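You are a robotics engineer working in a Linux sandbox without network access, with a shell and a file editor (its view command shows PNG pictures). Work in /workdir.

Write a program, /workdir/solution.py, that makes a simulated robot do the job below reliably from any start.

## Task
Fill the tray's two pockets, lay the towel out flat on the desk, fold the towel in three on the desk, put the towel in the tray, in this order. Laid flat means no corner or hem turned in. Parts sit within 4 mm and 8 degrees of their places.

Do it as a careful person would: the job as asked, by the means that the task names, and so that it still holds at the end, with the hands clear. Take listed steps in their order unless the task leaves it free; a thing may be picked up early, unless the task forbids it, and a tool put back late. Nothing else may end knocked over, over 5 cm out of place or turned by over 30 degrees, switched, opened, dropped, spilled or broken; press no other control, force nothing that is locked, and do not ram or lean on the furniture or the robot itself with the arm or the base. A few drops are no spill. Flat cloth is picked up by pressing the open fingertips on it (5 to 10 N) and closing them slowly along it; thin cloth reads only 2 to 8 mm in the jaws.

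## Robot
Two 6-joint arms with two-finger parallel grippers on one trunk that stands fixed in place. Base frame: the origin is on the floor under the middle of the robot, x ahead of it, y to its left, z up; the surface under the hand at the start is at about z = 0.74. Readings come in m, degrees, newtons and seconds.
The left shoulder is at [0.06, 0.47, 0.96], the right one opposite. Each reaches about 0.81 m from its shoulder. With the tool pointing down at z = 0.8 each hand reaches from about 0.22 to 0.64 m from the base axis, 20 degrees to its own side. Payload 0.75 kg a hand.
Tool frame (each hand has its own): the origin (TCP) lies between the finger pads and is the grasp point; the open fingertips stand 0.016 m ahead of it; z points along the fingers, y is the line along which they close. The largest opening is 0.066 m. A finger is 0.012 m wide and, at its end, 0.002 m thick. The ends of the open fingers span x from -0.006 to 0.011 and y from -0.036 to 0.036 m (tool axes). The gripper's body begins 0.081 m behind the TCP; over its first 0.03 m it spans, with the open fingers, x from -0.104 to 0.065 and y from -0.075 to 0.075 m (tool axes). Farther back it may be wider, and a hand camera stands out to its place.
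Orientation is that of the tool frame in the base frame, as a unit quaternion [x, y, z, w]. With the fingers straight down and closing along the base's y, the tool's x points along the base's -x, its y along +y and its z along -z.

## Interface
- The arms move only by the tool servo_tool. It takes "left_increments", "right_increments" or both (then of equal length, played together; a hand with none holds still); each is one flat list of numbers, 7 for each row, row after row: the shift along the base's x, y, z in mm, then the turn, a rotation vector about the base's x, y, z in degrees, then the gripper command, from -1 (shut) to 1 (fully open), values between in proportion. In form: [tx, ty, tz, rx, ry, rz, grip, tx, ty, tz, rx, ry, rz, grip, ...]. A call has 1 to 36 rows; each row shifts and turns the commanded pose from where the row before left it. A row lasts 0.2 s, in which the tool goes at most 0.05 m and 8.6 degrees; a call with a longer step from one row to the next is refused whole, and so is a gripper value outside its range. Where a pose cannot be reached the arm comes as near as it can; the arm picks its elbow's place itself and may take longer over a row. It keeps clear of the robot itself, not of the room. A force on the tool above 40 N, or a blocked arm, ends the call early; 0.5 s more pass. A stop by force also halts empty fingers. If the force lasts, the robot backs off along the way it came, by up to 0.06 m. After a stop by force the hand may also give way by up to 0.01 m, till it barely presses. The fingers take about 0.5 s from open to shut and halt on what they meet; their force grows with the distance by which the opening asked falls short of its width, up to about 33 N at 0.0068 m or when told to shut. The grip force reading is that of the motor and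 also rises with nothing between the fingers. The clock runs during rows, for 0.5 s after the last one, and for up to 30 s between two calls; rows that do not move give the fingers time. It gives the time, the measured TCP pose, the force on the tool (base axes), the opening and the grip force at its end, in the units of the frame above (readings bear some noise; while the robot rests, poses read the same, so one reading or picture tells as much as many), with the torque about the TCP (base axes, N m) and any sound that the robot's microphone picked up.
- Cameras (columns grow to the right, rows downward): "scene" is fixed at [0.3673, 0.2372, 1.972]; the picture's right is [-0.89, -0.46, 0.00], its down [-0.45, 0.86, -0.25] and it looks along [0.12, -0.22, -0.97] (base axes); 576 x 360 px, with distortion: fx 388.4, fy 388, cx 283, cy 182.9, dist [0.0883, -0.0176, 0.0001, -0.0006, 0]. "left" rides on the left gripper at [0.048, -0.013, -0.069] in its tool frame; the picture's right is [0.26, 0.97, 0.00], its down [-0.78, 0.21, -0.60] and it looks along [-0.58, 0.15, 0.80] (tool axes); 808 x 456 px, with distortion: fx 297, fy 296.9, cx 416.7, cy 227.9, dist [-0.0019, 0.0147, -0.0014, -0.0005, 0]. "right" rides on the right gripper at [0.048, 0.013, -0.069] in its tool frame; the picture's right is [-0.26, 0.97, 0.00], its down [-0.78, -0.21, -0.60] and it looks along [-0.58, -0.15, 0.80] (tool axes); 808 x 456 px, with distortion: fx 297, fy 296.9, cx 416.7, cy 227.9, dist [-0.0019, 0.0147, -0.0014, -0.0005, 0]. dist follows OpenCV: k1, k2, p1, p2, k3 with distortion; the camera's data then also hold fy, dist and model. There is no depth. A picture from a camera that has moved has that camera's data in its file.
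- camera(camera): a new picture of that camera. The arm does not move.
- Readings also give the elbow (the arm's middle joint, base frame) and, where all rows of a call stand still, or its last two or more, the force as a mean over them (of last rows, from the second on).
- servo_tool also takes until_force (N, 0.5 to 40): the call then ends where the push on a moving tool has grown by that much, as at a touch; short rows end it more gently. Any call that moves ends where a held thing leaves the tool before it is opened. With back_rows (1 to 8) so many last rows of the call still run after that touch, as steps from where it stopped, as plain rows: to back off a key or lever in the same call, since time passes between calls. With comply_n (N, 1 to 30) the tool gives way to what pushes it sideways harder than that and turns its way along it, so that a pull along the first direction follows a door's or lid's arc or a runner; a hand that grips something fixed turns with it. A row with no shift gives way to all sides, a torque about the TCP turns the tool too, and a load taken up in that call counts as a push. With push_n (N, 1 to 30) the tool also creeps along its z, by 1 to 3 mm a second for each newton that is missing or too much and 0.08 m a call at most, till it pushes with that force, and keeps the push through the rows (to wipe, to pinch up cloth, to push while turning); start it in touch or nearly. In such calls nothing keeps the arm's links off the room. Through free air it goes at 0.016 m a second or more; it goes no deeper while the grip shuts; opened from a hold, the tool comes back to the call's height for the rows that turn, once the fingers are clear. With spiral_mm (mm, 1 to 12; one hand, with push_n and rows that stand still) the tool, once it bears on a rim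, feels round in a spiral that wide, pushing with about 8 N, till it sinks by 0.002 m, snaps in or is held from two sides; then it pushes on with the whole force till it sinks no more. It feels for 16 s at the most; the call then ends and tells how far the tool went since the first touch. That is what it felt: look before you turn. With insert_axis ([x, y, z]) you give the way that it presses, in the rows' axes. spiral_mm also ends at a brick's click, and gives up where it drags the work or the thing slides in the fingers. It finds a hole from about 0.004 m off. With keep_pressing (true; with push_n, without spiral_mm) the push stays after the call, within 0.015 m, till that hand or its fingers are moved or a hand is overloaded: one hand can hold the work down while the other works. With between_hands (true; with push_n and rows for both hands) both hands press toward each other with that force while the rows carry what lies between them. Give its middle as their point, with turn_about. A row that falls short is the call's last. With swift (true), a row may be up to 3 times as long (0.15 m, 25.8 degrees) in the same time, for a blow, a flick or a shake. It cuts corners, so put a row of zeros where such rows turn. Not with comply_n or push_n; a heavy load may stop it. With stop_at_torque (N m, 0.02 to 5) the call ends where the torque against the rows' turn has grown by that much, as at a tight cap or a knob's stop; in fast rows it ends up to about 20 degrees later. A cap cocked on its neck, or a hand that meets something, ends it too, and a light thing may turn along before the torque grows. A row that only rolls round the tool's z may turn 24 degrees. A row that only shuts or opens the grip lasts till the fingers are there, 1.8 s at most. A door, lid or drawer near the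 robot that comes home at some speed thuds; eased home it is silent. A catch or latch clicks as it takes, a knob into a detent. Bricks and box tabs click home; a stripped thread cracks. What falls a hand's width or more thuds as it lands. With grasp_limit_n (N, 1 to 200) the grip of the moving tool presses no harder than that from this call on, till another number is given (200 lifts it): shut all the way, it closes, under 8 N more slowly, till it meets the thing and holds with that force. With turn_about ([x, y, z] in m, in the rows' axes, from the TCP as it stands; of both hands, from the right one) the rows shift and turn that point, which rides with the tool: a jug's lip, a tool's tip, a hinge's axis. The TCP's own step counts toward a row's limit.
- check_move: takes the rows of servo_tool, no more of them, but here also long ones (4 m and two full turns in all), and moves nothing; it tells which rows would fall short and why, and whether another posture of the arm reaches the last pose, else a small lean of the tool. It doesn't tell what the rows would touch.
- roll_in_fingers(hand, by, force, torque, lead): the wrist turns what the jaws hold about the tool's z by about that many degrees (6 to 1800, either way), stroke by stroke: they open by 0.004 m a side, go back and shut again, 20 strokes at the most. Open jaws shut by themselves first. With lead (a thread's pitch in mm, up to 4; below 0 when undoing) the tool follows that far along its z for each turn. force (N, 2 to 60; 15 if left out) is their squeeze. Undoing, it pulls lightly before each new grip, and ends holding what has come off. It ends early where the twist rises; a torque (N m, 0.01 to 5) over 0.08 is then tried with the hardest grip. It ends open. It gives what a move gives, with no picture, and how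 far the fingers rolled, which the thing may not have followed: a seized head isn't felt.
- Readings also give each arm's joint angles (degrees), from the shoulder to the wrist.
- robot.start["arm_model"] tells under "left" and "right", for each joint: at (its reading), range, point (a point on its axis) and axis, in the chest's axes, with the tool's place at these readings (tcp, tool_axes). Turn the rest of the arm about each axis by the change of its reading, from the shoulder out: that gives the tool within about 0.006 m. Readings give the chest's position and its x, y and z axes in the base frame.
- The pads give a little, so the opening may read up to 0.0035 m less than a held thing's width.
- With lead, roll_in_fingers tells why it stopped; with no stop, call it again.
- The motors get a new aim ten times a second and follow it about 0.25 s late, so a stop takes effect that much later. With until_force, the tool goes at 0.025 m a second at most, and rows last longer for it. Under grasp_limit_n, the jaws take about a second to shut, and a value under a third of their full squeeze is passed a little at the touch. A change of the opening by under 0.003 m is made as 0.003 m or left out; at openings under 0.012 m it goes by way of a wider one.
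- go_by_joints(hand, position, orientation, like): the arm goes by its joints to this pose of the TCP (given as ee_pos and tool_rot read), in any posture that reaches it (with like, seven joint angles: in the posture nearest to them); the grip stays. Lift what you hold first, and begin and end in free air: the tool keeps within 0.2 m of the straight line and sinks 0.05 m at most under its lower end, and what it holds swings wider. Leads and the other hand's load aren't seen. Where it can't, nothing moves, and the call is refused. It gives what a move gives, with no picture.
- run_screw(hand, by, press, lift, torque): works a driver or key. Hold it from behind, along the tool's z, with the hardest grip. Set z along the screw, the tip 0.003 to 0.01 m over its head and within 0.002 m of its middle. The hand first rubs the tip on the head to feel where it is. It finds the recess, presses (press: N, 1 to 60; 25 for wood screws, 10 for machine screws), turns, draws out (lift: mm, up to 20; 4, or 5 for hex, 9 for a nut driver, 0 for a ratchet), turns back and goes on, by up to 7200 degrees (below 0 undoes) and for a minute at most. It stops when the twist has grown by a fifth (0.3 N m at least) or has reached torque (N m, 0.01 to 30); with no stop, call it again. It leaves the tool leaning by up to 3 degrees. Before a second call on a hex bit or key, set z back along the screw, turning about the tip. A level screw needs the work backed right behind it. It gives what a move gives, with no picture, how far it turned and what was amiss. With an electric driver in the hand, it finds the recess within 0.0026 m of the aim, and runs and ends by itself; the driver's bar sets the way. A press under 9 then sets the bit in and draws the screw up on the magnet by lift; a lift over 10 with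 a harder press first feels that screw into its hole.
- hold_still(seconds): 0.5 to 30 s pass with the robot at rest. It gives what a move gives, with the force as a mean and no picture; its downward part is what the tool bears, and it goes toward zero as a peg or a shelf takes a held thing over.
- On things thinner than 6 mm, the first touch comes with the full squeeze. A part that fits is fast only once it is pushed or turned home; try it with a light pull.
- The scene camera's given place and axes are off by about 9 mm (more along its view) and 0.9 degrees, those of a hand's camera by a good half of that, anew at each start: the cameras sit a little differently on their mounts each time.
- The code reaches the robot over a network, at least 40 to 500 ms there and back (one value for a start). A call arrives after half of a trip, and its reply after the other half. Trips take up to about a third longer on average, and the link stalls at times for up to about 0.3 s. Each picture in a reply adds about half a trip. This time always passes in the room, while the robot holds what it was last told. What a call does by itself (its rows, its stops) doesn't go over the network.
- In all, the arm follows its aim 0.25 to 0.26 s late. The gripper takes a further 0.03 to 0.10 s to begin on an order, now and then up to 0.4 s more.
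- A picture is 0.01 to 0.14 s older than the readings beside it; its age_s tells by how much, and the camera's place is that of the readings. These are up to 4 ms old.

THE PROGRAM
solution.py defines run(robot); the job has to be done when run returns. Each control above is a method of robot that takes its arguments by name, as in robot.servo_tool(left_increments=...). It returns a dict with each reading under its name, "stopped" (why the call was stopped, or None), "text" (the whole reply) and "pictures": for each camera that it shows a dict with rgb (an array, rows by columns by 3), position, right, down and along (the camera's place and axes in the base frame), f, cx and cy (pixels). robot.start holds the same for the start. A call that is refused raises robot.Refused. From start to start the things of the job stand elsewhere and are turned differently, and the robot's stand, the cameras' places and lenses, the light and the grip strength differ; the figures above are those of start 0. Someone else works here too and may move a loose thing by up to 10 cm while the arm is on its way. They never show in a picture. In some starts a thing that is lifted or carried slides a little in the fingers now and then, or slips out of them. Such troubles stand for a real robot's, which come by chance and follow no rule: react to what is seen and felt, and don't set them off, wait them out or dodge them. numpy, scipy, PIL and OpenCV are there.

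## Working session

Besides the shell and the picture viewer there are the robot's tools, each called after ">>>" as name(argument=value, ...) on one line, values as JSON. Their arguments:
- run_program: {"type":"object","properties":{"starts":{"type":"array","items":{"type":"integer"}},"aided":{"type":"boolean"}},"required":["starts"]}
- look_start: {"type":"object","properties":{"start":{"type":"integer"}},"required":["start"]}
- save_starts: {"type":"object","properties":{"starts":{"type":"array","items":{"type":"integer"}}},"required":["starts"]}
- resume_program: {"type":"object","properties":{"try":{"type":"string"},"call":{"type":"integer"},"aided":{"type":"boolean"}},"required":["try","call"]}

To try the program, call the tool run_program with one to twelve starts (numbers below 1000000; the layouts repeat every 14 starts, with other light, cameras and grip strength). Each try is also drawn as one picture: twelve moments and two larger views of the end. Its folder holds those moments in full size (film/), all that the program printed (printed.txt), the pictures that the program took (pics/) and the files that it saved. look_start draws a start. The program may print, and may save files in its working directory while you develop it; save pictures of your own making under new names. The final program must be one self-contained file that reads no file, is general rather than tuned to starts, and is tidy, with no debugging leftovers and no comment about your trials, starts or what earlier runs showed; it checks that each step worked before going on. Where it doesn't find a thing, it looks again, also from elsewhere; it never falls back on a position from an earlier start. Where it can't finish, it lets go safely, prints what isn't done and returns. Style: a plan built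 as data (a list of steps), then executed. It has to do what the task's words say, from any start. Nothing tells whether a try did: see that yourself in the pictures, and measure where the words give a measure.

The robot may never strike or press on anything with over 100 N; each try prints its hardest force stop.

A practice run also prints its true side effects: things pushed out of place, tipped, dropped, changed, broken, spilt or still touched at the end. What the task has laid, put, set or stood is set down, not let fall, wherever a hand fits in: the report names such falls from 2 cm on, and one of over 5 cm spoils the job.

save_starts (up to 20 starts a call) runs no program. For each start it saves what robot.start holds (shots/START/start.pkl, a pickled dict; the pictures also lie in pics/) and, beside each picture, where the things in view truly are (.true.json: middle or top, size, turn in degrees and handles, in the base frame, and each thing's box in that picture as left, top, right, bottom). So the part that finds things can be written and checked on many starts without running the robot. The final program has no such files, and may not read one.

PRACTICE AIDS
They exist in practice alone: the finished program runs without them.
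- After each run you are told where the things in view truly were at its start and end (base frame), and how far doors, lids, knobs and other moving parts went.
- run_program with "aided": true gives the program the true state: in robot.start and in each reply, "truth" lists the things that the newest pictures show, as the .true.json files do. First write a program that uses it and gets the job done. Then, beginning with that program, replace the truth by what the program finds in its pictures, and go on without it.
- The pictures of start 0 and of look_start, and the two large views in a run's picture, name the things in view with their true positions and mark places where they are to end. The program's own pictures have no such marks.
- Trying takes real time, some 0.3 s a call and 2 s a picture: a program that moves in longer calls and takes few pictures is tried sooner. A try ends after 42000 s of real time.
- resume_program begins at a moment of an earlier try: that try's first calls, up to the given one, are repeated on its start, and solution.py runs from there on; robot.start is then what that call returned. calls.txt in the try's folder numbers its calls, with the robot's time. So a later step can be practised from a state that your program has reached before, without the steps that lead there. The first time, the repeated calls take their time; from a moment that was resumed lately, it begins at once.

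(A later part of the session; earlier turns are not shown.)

>>> run_program(starts=[33,34,35,36,37,38,39,40,41,42,43,44], aided=true)

```text
start 33: the program ran to its end; ended at 473 s after 271 calls; force stops 4, the hardest at 52 N; side effects: gt towel is still touched; picture: runs/014_start33/film.png
truly, at the start (base frame, m): bath salts jar middle [0.365, 0.287, 0.773], turned -162.0 degrees; wrapped soap middle [0.285, 0.41, 0.765], turned 167.0 degrees; towel middle [0.555, 0.273, 0.758], its own corners [[0.51, 0.347, 0.743], [0.471, 0.211, 0.743], [0.709, 0.23, 0.743], [0.507, 0.385, 0.756]], 32% lying open; desk top [0.499, 0.01, 0.74], turned -90.0 degrees; tray top [0.478, -0.335, 0.745], turned -90.0 degrees; gift tray middle [0.445, -0.335, 0.757], turned -90.0 degrees
truly, at the end (base frame, m): bath salts jar middle [0.282, -0.286, 0.778], turned 149.0 degrees; wrapped soap middle [0.282, -0.372, 0.77], turned 90.0 degrees; towel middle [0.48, 0.251, 0.751], its own corners [[0.584, 0.301, 0.745], [0.585, 0.467, 0.776], [0.482, 0.201, 0.743], [0.327, 0.053, 0.743]], 59% lying open; desk top [0.499, 0.01, 0.74], turned -90.0 degrees; tray top [0.476, -0.334, 0.745], turned -90.0 degrees; gift tray middle [0.443, -0.334, 0.757], turned -90.0 degrees

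start 34: the program ran to its end; ended at 83 s after 54 calls; force stops 6, the hardest at 56 N; side effects: none; picture: runs/014_start34/film.png
truly, at the start (base frame, m): bath salts jar middle [0.374, 0.338, 0.773], turned -149.0 degrees; wrapped soap middle [0.351, 0.402, 0.765], turned 5.0 degrees; towel middle [0.549, 0.338, 0.759], its own corners [[0.559, 0.406, 0.743], [0.448, 0.333, 0.743], [0.635, 0.191, 0.743], [0.592, 0.44, 0.753]], 32% lying open; desk top [0.499, 0.01, 0.74], turned -90.0 degrees; tray top [0.478, -0.335, 0.745], turned -90.0 degrees; gift tray middle [0.445, -0.335, 0.757], turned -90.0 degrees
truly, at the end (base frame, m): bath salts jar middle [0.313, 0.353, 0.774], turned -148.0 degrees; wrapped soap middle [0.352, 0.4, 0.765], turned 5.0 degrees; towel middle [0.549, 0.338, 0.759], its own corners [[0.559, 0.406, 0.743], [0.448, 0.333, 0.743], [0.635, 0.191, 0.743], [0.592, 0.44, 0.753]], 32% lying open; desk top [0.499, 0.01, 0.74], turned -90.0 degrees; tray top [0.478, -0.335, 0.745], turned -90.0 degrees; gift tray middle [0.445, -0.335, 0.757], turned -90.0 degrees

start 35: the program ran to its end; ended at 473 s after 234 calls; force stops 4, the hardest at 41 N; side effects: none; picture: runs/014_start35/film.png
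truly, at the start (base frame, m): bath salts jar middle [0.226, 0.287, 0.773], turned -133.0 degrees; wrapped soap middle [0.308, 0.324, 0.765], turned -34.0 degrees; towel middle [0.487, 0.305, 0.76], its own corners [[0.51, 0.372, 0.743], [0.387, 0.316, 0.743], [0.574, 0.177, 0.743], [0.484, 0.396, 0.76]], 29% lying open; desk top [0.449, 0.01, 0.74], turned -90.0 degrees; tray top [0.428, -0.335, 0.745], turned -90.0 degrees; gift tray middle [0.395, -0.335, 0.757], turned -90.0 degrees
truly, at the end (base frame, m): bath salts jar middle [0.234, -0.283, 0.778], turned 159.0 degrees; wrapped soap middle [0.309, 0.002, 0.765], turned -116.0 degrees; towel middle [0.487, 0.305, 0.76], its own corners [[0.51, 0.372, 0.743], [0.387, 0.316, 0.743], [0.574, 0.177, 0.743], [0.484, 0.396, 0.76]], 29% lying open; desk top [0.449, 0.01, 0.74], turned -90.0 degrees; tray top [0.426, -0.333, 0.745], turned -91.0 degrees; gift tray middle [0.393, -0.333, 0.757], turned -91.0 degrees

start 36: the program ran to its end; ended at 472 s after 238 calls; force stops 1, the hardest at 53 N; side effects: gt towel is still touched; picture: runs/014_start36/film.png
truly, at the start (base frame, m): bath salts jar middle [0.268, 0.32, 0.773], turned 138.0 degrees; wrapped soap middle [0.344, 0.433, 0.765], turned 58.0 degrees; towel middle [0.458, 0.356, 0.758], its own corners [[0.379, 0.374, 0.743], [0.361, 0.32, 0.744], [0.596, 0.259, 0.743], [0.465, 0.484, 0.743]], 33% lying open; desk top [0.449, 0.01, 0.74], turned -90.0 degrees; tray top [0.428, -0.335, 0.745], turned -90.0 degrees; gift tray middle [0.395, -0.335, 0.757], turned -90.0 degrees
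truly, at the end (base frame, m): bath salts jar middle [0.233, -0.286, 0.778], turned 99.0 degrees; wrapped soap middle [0.233, -0.372, 0.77], turned -90.0 degrees; towel middle [0.534, -0.009, 0.776], its own corners [[0.493, 0.099, 0.743], [0.516, 0.229, 0.807], [0.406, -0.105, 0.746], [0.529, -0.247, 0.819]], 43% lying open; desk top [0.449, 0.01, 0.74], turned -90.0 degrees; gift tray middle [0.395, -0.335, 0.757], turned -90.0 degrees

start 37: the program ran to its end; ended at 472 s after 248 calls; force stops 2, the hardest at 47 N; side effects: gt towel is still touched; picture: runs/014_start37/film.png
truly, at the start (base frame, m): bath salts jar middle [0.301, 0.316, 0.773], turned -104.0 degrees; wrapped soap middle [0.394, 0.422, 0.765], turned 32.0 degrees; towel middle [0.533, 0.283, 0.76], its own corners [[0.529, 0.35, 0.743], [0.438, 0.253, 0.743], [0.641, 0.15, 0.743], [0.583, 0.395, 0.754]], 30% lying open; desk top [0.499, 0.01, 0.74], turned -90.0 degrees; tray top [0.478, -0.335, 0.745], turned -90.0 degrees; gift tray middle [0.445, -0.335, 0.757], turned -90.0 degrees
truly, at the end (base frame, m): bath salts jar middle [0.283, -0.287, 0.778], turned -142.0 degrees; wrapped soap middle [0.283, -0.374, 0.77], turned -90.0 degrees; towel middle [0.547, -0.053, 0.754], its own corners [[0.378, 0.07, 0.792], [0.378, 0.019, 0.746], [0.63, -0.235, 0.781], [0.602, -0.171, 0.748]], 44% lying open; desk top [0.499, 0.01, 0.74], turned -90.0 degrees; tray top [0.478, -0.335, 0.745], turned -90.0 degrees; gift tray middle [0.445, -0.335, 0.757], turned -90.0 degrees

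start 38: the program ran to its end; ended at 472 s after 241 calls; force stops 0; side effects: none; picture: runs/014_start38/film.png
truly, at the start (base frame, m): bath salts jar middle [0.319, 0.304, 0.773], turned -172.0 degrees; wrapped soap middle [0.308, 0.41, 0.765], turned 52.0 degrees; towel middle [0.553, 0.315, 0.76], its own corners [[0.515, 0.391, 0.743], [0.467, 0.261, 0.743], [0.699, 0.277, 0.744], [0.489, 0.382, 0.757]], 29% lying open; desk top [0.499, 0.01, 0.74], turned -90.0 degrees; tray top [0.478, -0.335, 0.745], turned -90.0 degrees
truly, at the end (base frame, m): bath salts jar middle [0.283, -0.287, 0.778], turned 152.0 degrees; wrapped soap middle [0.283, -0.373, 0.77], turned -90.0 degrees; towel middle [0.523, -0.016, 0.751], its own corners [[0.675, -0.212, 0.76], [0.593, -0.083, 0.742], [0.331, 0.148, 0.743], [0.429, -0.034, 0.744]], 44% lying open; desk top [0.499, 0.01, 0.74], turned -90.0 degrees; tray top [0.478, -0.335, 0.745], turned -90.0 degrees; gift tray middle [0.445, -0.335, 0.757], turned -90.0 degrees

start 39: the program ran to its end; ended at 45 s after 34 calls; force stops 0; side effects: none; picture: runs/014_start39/film.png
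truly, at the start (base frame, m): bath salts jar middle [0.365, 0.293, 0.773], turned -128.0 degrees; wrapped soap middle [0.313, 0.433, 0.765], turned -126.0 degrees; towel middle [0.551, 0.338, 0.759], its own corners [[0.571, 0.421, 0.743], [0.452, 0.333, 0.743], [0.64, 0.188, 0.743], [0.602, 0.444, 0.758]], 34% lying open; desk top [0.499, 0.01, 0.74], turned -90.0 degrees; tray top [0.478, -0.335, 0.745], turned -90.0 degrees; gift tray middle [0.445, -0.335, 0.757], turned -90.0 degrees
truly, at the end (base frame, m): bath salts jar middle [0.365, 0.293, 0.773], turned -128.0 degrees; wrapped soap middle [0.313, 0.433, 0.765], turned -126.0 degrees; towel middle [0.551, 0.338, 0.759], its own corners [[0.571, 0.421, 0.743], [0.452, 0.333, 0.743], [0.64, 0.188, 0.743], [0.602, 0.444, 0.758]], 34% lying open; desk top [0.499, 0.01, 0.74], turned -90.0 degrees; tray top [0.478, -0.335, 0.745], turned -90.0 degrees; gift tray middle [0.445, -0.335, 0.757], turned -90.0 degrees

start 40: the program ran to its end; ended at 472 s after 230 calls; force stops 0; side effects: none; picture: runs/014_start40/film.png
truly, at the start (base frame, m): bath salts jar middle [0.39, 0.45, 0.773], turned 153.0 degrees; wrapped soap middle [0.309, 0.41, 0.765], turned 48.0 degrees; towel middle [0.478, 0.272, 0.758], its own corners [[0.472, 0.342, 0.743], [0.384, 0.241, 0.743], [0.595, 0.148, 0.743], [0.504, 0.384, 0.76]], 32% lying open; desk top [0.499, 0.01, 0.74], turned -90.0 degrees; tray top [0.478, -0.335, 0.745], turned -90.0 degrees; gift tray middle [0.445, -0.335, 0.757], turned -90.0 degrees
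truly, at the end (base frame, m): bath salts jar middle [0.283, -0.285, 0.778], turned 86.0 degrees; wrapped soap middle [0.283, -0.372, 0.77], turned -90.0 degrees; towel middle [0.471, 0.241, 0.751], its own corners [[0.343, 0.045, 0.747], [0.463, 0.154, 0.743], [0.638, 0.414, 0.763], [0.539, 0.316, 0.742]], 45% lying open; desk top [0.499, 0.01, 0.74], turned -90.0 degrees; tray top [0.478, -0.335, 0.745], turned -90.0 degrees; gift tray middle [0.445, -0.335, 0.757], turned -90.0 degrees

start 41: the program ran to its end; ended at 473 s after 222 calls; force stops 0; side effects: none; picture: runs/014_start41/film.png
truly, at the start (base frame, m): bath salts jar middle [0.398, 0.288, 0.773], turned 5.0 degrees; wrapped soap middle [0.344, 0.398, 0.765], turned 31.0 degrees; towel middle [0.648, 0.272, 0.759], its own corners [[0.644, 0.341, 0.743], [0.547, 0.254, 0.743], [0.753, 0.139, 0.743], [0.678, 0.385, 0.743]], 33% lying open; desk top [0.549, -0.04, 0.74], turned -90.0 degrees; tray top [0.528, -0.385, 0.745], turned -90.0 degrees; gift tray middle [0.495, -0.385, 0.757], turned -90.0 degrees
truly, at the end (base frame, m): bath salts jar middle [0.335, -0.336, 0.778], turned -42.0 degrees; wrapped soap middle [0.335, -0.422, 0.77], turned -90.0 degrees; towel middle [0.516, -0.055, 0.752], its own corners [[0.503, -0.029, 0.757], [0.671, -0.212, 0.794], [0.363, 0.0, 0.756], [0.405, 0.102, 0.748]], 39% lying open; desk top [0.549, -0.04, 0.74], turned -90.0 degrees; tray top [0.528, -0.385, 0.745], turned -90.0 degrees; gift tray middle [0.495, -0.385, 0.757], turned -90.0 degrees

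start 42: the program ran to its end; ended at 356 s after 244 calls; force stops 0; side effects: none; picture: runs/014_start42/film.png
truly, at the start (base frame, m): bath salts jar middle [0.303, 0.163, 0.773], turned 178.0 degrees; wrapped soap middle [0.385, 0.344, 0.765], turned -104.0 degrees; towel middle [0.63, 0.278, 0.761], its own corners [[0.619, 0.344, 0.743], [0.543, 0.234, 0.743], [0.751, 0.171, 0.743], [0.646, 0.396, 0.76]], 29% lying open; desk top [0.549, -0.04, 0.74], turned -90.0 degrees; tray top [0.528, -0.385, 0.745], turned -90.0 degrees; gift tray middle [0.495, -0.385, 0.757], turned -90.0 degrees
truly, at the end (base frame, m): bath salts jar middle [0.334, -0.338, 0.778], turned 157.0 degrees; wrapped soap middle [0.334, -0.424, 0.77], turned -90.0 degrees; towel middle [0.492, 0.127, 0.763], its own corners [[0.486, 0.209, 0.743], [0.416, 0.157, 0.743], [0.473, 0.12, 0.743], [0.492, 0.192, 0.743]], 23% lying open; desk top [0.549, -0.04, 0.74], turned -90.0 degrees; tray top [0.528, -0.385, 0.745], turned -90.0 degrees; gift tray middle [0.495, -0.385, 0.757], turned -90.0 degrees

start 43: the program ran to its end; ended at 475 s after 216 calls; force stops 1, the hardest at 50 N; side effects: none; picture: runs/014_start43/film.png
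truly, at the start (base frame, m): bath salts jar middle [0.286, 0.283, 0.773], turned -143.0 degrees; wrapped soap middle [0.425, 0.446, 0.765], turned 98.0 degrees; towel middle [0.536, 0.324, 0.759], its own corners [[0.538, 0.388, 0.743], [0.437, 0.311, 0.743], [0.636, 0.197, 0.743], [0.548, 0.436, 0.765]], 30% lying open; desk top [0.499, 0.01, 0.74], turned -90.0 degrees; tray top [0.478, -0.335, 0.745], turned -90.0 degrees; gift tray middle [0.445, -0.335, 0.757], turned -90.0 degrees
truly, at the end (base frame, m): bath salts jar middle [0.284, -0.287, 0.778], turned -174.0 degrees; wrapped soap middle [0.284, -0.374, 0.77], turned 90.0 degrees; towel middle [0.552, -0.069, 0.751], its own corners [[0.591, -0.128, 0.775], [0.591, -0.153, 0.785], [0.356, -0.019, 0.743], [0.389, 0.074, 0.743]], 46% lying open; desk top [0.499, 0.01, 0.74], turned -90.0 degrees; tray top [0.478, -0.335, 0.745], turned -90.0 degrees; gift tray middle [0.445, -0.335, 0.757], turned -90.0 degrees

start 44: the program ran to its end; ended at 475 s after 219 calls; force stops 0; side effects: gt towel is still touched; picture: runs/014_start44/film.png
truly, at the start (base frame, m): bath salts jar middle [0.344, 0.301, 0.773], turned 113.0 degrees; wrapped soap middle [0.343, 0.421, 0.765], turned -51.0 degrees; towel middle [0.55, 0.367, 0.759], its own corners [[0.528, 0.442, 0.743], [0.452, 0.323, 0.743], [0.695, 0.299, 0.743], [0.498, 0.439, 0.76]], 31% lying open; desk top [0.499, 0.01, 0.74], turned -90.0 degrees; tray top [0.478, -0.335, 0.745], turned -90.0 degrees; gift tray middle [0.445, -0.335, 0.757], turned -90.0 degrees
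truly, at the end (base frame, m): bath salts jar middle [0.284, -0.286, 0.778], turned -149.0 degrees; towel middle [0.477, 0.241, 0.752], its own corners [[0.296, 0.073, 0.747], [0.439, 0.193, 0.744], [0.586, 0.469, 0.802], [0.576, 0.31, 0.743]], 51% lying open; desk top [0.499, 0.01, 0.74], turned -90.0 degrees; tray top [0.478, -0.335, 0.745], turned -90.0 degrees; gift tray middle [0.445, -0.335, 0.757], turned -90.0 degrees
```

```bash
cd /workdir
for s in $(seq 33 44); do echo "== $s"; grep -E "Could not|STOPPED|REFUSED|Error|IGNORED|Not done|> (take_corner|spread|flatten|fold|stow)" runs/014_start$s/log.txt | cut -c1-170 | awk '{k=$3$4$5$6$7$8$9$10$11$12; if(k!=p) print; p=k}' | head -22; done
```

```text
== 33
  79.3 #55 Could not set the jar into its pocket: the jar does not sit in its pocket.
 139.6 #92 Could not bring the soap to the right hand: the fingers did not close on the soap.
 203.2 #133 > take_corner 
 251.2 #153  STOPPED stopped in row 9 (left hand): the force on the tool changed by as much as was asked; the commanded pose now lies on the row's line, as far along as t
 269.4 #165 > spread 
 276.4 #167  STOPPED stopped in row 1 (right hand): the force on the tool changed by as much as was asked; the commanded pose now lies on the row's line, as far along as 
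 282.7 #171 > flatten 
 292.2 #180  STOPPED stopped in row 3 (left hand): the force on the tool passed its limit at 45 N (the readings are from after the stop); the commanded pose is now the me
 317.9 #202  STOPPED stopped in row 3 (right hand): the force on the tool passed its limit at 48 N (the readings are from after the stop); the commanded pose is now the m
 331.2 #213  STOPPED stopped in row 3 (left hand): the force on the tool passed its limit at 52 N (the readings are from after the stop); the commanded pose is now the me
 334.3 #215 Could not lay the towel flat: the fingers get no hold of the towel.
 337.5 #217 > take_corner 
 434.4 #255 Could not take a neighbouring corner: the towel offers no hold where one is needed.
 454.0 #262 > take_corner 
    if D.t > D.limit: raise RuntimeError('time limit')
RuntimeError: time limit
== 34
  43.4 #27   STOPPED stopped in row 5 (left hand): the force on the tool passed its limit at 40 N (the readings are from after the stop); the commanded pose is now the me
  43.4 #27 Could not bring the jar to the right hand: stopped in row 5 (left hand): the force on the tool passed its limit at 40 N (the readings are from after the stop);
  50.7 #32   STOPPED stopped in row 5 (left hand): the force on the tool passed its limit at 43 N (the readings are from after the stop); the commanded pose is now the me
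  50.7 #32 Could not bring the jar to the right hand: stopped in row 5 (left hand): the force on the tool passed its limit at 43 N (the readings are from after the stop);
  58.1 #37   STOPPED stopped in row 5 (left hand): the force on the tool passed its limit at 40 N (the readings are from after the stop); the commanded pose is now the me
  58.1 #37 Could not bring the jar to the right hand: stopped in row 5 (left hand): the force on the tool passed its limit at 40 N (the readings are from after the stop);
  65.5 #42   STOPPED stopped in row 5 (left hand): the force on the tool passed its limit at 56 N (the readings are from after the stop); the commanded pose is now the me
  65.5 #42 Could not bring the jar to the right hand: stopped in row 5 (left hand): the force on the tool passed its limit at 56 N (the readings are from after the stop);
  72.9 #47   STOPPED stopped in row 5 (left hand): the force on the tool passed its limit at 45 N (the readings are from after the stop); the commanded pose is now the me
  72.9 #47 Could not bring the jar to the right hand: stopped in row 5 (left hand): the force on the tool passed its limit at 45 N (the readings are from after the stop);
  80.1 #52   STOPPED stopped in row 5 (left hand): the force on the tool passed its limit at 50 N (the readings are from after the stop); the commanded pose is now the me
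  80.1 #52 Could not bring the jar to the right hand: stopped in row 5 (left hand): the force on the tool passed its limit at 50 N (the readings are from after the stop);
  83.0 #54 Not done: bring the jar to the right hand; set the jar into its pocket; bring the soap to the right hand; set the soap into its pocket; take a corner of the to
== 35
 170.1 #87  STOPPED stopped in row 4 (right hand): the force on the tool passed its limit at 41 N (the readings are from after the stop); the commanded pose is now the me
 170.1 #87 Could not set the soap into its pocket: stopped in row 4 (right hand): the force on the tool passed its limit at 41 N (the readings are from after the stop); t
 246.9 #126  STOPPED stopped in row 4 (right hand): the force on the tool passed its limit at 41 N (the readings are from after the stop); the commanded pose is now the m
 246.9 #126 Could not set the soap into its pocket: stopped in row 4 (right hand): the force on the tool passed its limit at 41 N (the readings are from after the stop); 
 335.3 #168  STOPPED stopped in row 4 (right hand): the force on the tool passed its limit at 41 N (the readings are from after the stop); the commanded pose is now the m
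 335.3 #168 Could not set the soap into its pocket: stopped in row 4 (right hand): the force on the tool passed its limit at 41 N (the readings are from after the stop); 
 412.9 #208  STOPPED stopped in row 4 (right hand): the force on the tool passed its limit at 41 N (the readings are from after the stop); the commanded pose is now the m
 412.9 #208 Could not set the soap into its pocket: stopped in row 4 (right hand): the force on the tool passed its limit at 41 N (the readings are from after the stop); 
    if D.t > D.limit: raise RuntimeError('time limit')
RuntimeError: time limit
== 36
 166.8 #100 > take_corner 
 232.3 #127 Could not take a neighbouring corner: the towel offers no hold where one is needed.
 253.3 #134 > take_corner 
 355.0 #176 > spread 
 363.2 #178  STOPPED stopped in row 5 (left hand): the force on the tool changed by as much as was asked; the commanded pose now lies on the row's line, as far along as t
 370.1 #182 > flatten 
 410.7 #207  STOPPED stopped in row 2 (right hand): the force on the tool passed its limit at 53 N (the readings are from after the stop); the commanded pose is now the m
 417.1 #213 Could not lay the towel flat: the towel offers no hold where one is needed.
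 420.7 #215 > take_corner 
    if D.t > D.limit: raise RuntimeError('time limit')
RuntimeError: time limit
== 37
 156.0 #97 > take_corner 
 211.5 #117  STOPPED stopped in row 17 (left hand): the force on the tool changed by as much as was asked; the commanded pose now lies on the row's line, as far along as 
 220.6 #125 Could not take a neighbouring corner: the towel offers no hold where one is needed.
 241.2 #132 > take_corner 
 290.5 #152  STOPPED stopped in row 10 (left hand): the force on the tool changed by as much as was asked; the commanded pose now lies on the row's line, as far along as 
 308.7 #164 > spread 
 315.6 #166  STOPPED stopped in row 1 (left hand): the force on the tool changed by as much as was asked; the commanded pose now lies on the row's line, as far along as t
 322.1 #170 > flatten 
 357.8 #191  STOPPED stopped in row 2 (right hand): the force on the tool passed its limit at 44 N (the readings are from after the stop); the commanded pose is now the m
 372.1 #202  STOPPED stopped in row 3 (right hand): the force on the tool passed its limit at 47 N (the readings are from after the stop); the commanded pose is now the m
 377.8 #208 Could not lay the towel flat: the towel offers no hold where one is needed.
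 381.2 #210 > take_corner 
 434.8 #230  STOPPED stopped in row 9 (left hand): the force on the tool changed by as much as was asked; the commanded pose now lies on the row's line, as far along as t
 435.7 #232 Could not take a neighbouring corner: the hands do not hold opposite corners.
 452.4 #239 > take_corner 
    if D.t > D.limit: raise RuntimeError('time limit')
RuntimeError: time limit
== 38
 149.5 #102 > take_corner 
 205.3 #129 Could not take a neighbouring corner: the towel offers no hold where one is needed.
 224.9 #136 > take_corner 
 285.1 #163 Could not take a neighbouring corner: the towel offers no hold where one is needed.
 304.6 #170 > take_corner 
 442.2 #228 Could not take a neighbouring corner: the towel offers no hold where one is needed.
 460.9 #235 > take_corner 
    if D.t > D.limit: raise RuntimeError('time limit')
RuntimeError: time limit
== 39
  31.9 #22 Could not bring the jar to the right hand: the jar is out of the right hand's reach.
  44.7 #34 Not done: bring the jar to the right hand; set the jar into its pocket; bring the soap to the right hand; set the soap into its pocket; take a corner of the to
== 40
 162.6 #97 > take_corner 
 222.2 #124 Could not take a neighbouring corner: the towel offers no hold where one is needed.
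 243.1 #131 > take_corner 
 345.1 #171 Could not take a corner of the towel: the fingers get no hold of the towel.
 348.1 #173 > take_corner 
 364.2 #181  STOPPED stopped in row 6 (left hand): the held thing left the tool; the commanded pose is now the measured one
 438.7 #213 Could not take a corner of the towel: the fingers get no hold of the towel.
 441.6 #215 > take_corner 
    if D.t > D.limit: raise RuntimeError('time limit')
RuntimeError: time limit
== 41
 191.6 #106 > take_corner 
 208.2 #113   STOPPED stopped in row 2 (left hand): the force on the tool changed by as much as was asked; the commanded pose now lies on the row's line, as far along as 
 282.2 #138  STOPPED stopped in row 14 (left hand): the force on the tool changed by as much as was asked; the commanded pose now lies on the row's line, as far along as 
 293.4 #146 Could not take a neighbouring corner: the towel offers no hold where one is needed.
 316.4 #153 > take_corner 
 369.5 #173  STOPPED stopped in row 1 (left hand): the force on the tool changed by as much as was asked; the commanded pose now lies on the row's line, as far along as t
 370.6 #175 Could not take a neighbouring corner: the hands do not hold opposite corners.
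 390.3 #182 > take_corner 
 405.5 #189   STOPPED stopped in row 1 (left hand): the force on the tool changed by as much as was asked; the commanded pose now lies on the row's line, as far along as 
 414.2 #193 Could not take a corner of the towel: the fingers get no hold of the towel.
 416.9 #195 > take_corner 
 431.4 #202   STOPPED stopped in row 1 (left hand): the force on the tool changed by as much as was asked; the commanded pose now lies on the row's line, as far along as 
 439.7 #206 Could not take a corner of the towel: the fingers get no hold of the towel.
 442.4 #208 > take_corner 
 457.1 #215   STOPPED stopped in row 1 (left hand): the force on the tool changed by as much as was asked; the commanded pose now lies on the row's line, as far along as 
 466.1 #219 Could not take a corner of the towel: the fingers get no hold of the towel.
 468.7 #221 > take_corner 
    if D.t > D.limit: raise RuntimeError('time limit')
RuntimeError: time limit
== 42
 162.0 #102 > take_corner 
 176.5 #109   STOPPED stopped in row 2 (left hand): the force on the tool changed by as much as was asked; the commanded pose now lies on the row's line, as far along as 
 198.7 #112    STOPPED stopped in row 9 (left hand): the held thing left the tool; the commanded pose is now the measured one
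 198.7 #112 Could not take a corner of the towel: stopped in row 9 (left hand): the held thing left the tool; the commanded pose is now the measured one.
 201.1 #114 > take_corner 
 230.5 #138 Could not take a corner of the towel: the fingers get no hold of the towel.
 234.0 #140 > take_corner 
 261.2 #164 Could not take a corner of the towel: the fingers get no hold of the towel.
 264.6 #166 > take_corner 
 291.6 #190 Could not take a corner of the towel: the fingers get no hold of the towel.
 295.1 #192 > take_corner 
 322.2 #216 Could not take a corner of the towel: the fingers get no hold of the towel.
 325.6 #218 > take_corner 
 352.4 #242 Could not take a corner of the towel: the fingers get no hold of the towel.
 355.8 #244 Not done: take a corner of the towel; take the opposite corner; take a neighbouring corner; spread the towel; lay the towel flat; fold the near third over; fo
== 43
 185.6 #94 > take_corner 
 242.7 #114  STOPPED stopped in row 11 (left hand): the force on the tool changed by as much as was asked; the commanded pose now lies on the row's line, as far along as 
 266.0 #126 > spread 
 272.6 #128  STOPPED stopped in row 3 (left hand): the force on the tool changed by as much as was asked; the commanded pose now lies on the row's line, as far along as t
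 281.3 #132 > flatten 
 353.9 #165  STOPPED stopped in row 3 (right hand): the force on the tool passed its limit at 50 N (the readings are from after the stop); the commanded pose is now the m
 360.6 #171 Could not lay the towel flat: the towel offers no hold where one is needed.
 366.2 #173 > take_corner 
 416.9 #191  STOPPED stopped in row 6 (right hand): the held thing left the tool; the commanded pose is now the measured one
 442.6 #202  STOPPED stopped in row 11 (left hand): the force on the tool changed by as much as was asked; the commanded pose now lies on the row's line, as far along as 
 443.8 #204 Could not take a neighbouring corner: the hands do not hold opposite corners.
 464.3 #211 > take_corner 
    if D.t > D.limit: raise RuntimeError('time limit')
RuntimeError: time limit
== 44
  74.5 #41 Could not set the jar into its pocket: the jar is no longer where it was.
 260.2 #136 > take_corner 
 339.0 #172 > spread 
 346.9 #174  STOPPED stopped in row 2 (right hand): the held thing left the tool; the commanded pose is now the measured one
 346.9 #174 Could not spread the towel: stopped in row 2 (right hand): the held thing left the tool; the commanded pose is now the measured one.
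 366.7 #181 > take_corner 
    if D.t > D.limit: raise RuntimeError('time limit')
RuntimeError: time limit
```

```bash
cd /workdir && ls dev/src && wc -l dev/src/* && ls runs | tail -30
```

```text
a_geometry.py
b_model.py
c_parts_sight.py
c_towel_sight.py
d_rig.py
e_parts.py
g_towel.py
z_plan.py
  196 dev/src/a_geometry.py
  346 dev/src/b_model.py
  189 dev/src/c_parts_sight.py
   91 dev/src/c_towel_sight.py
  233 dev/src/d_rig.py
  302 dev/src/e_parts.py
  385 dev/src/g_towel.py
   69 dev/src/z_plan.py
 1811 total
010_start20
010_start21
010_start22
011_start20
011_start21
012_start21
013_start21
013_start22
013_start23
013_start24
013_start25
013_start26
013_start27
013_start28
013_start29
013_start30
013_start31
013_start32
014_start33
014_start34
014_start35
014_start36
014_start37
014_start38
014_start39
014_start40
014_start41
014_start42
014_start43
014_start44
```

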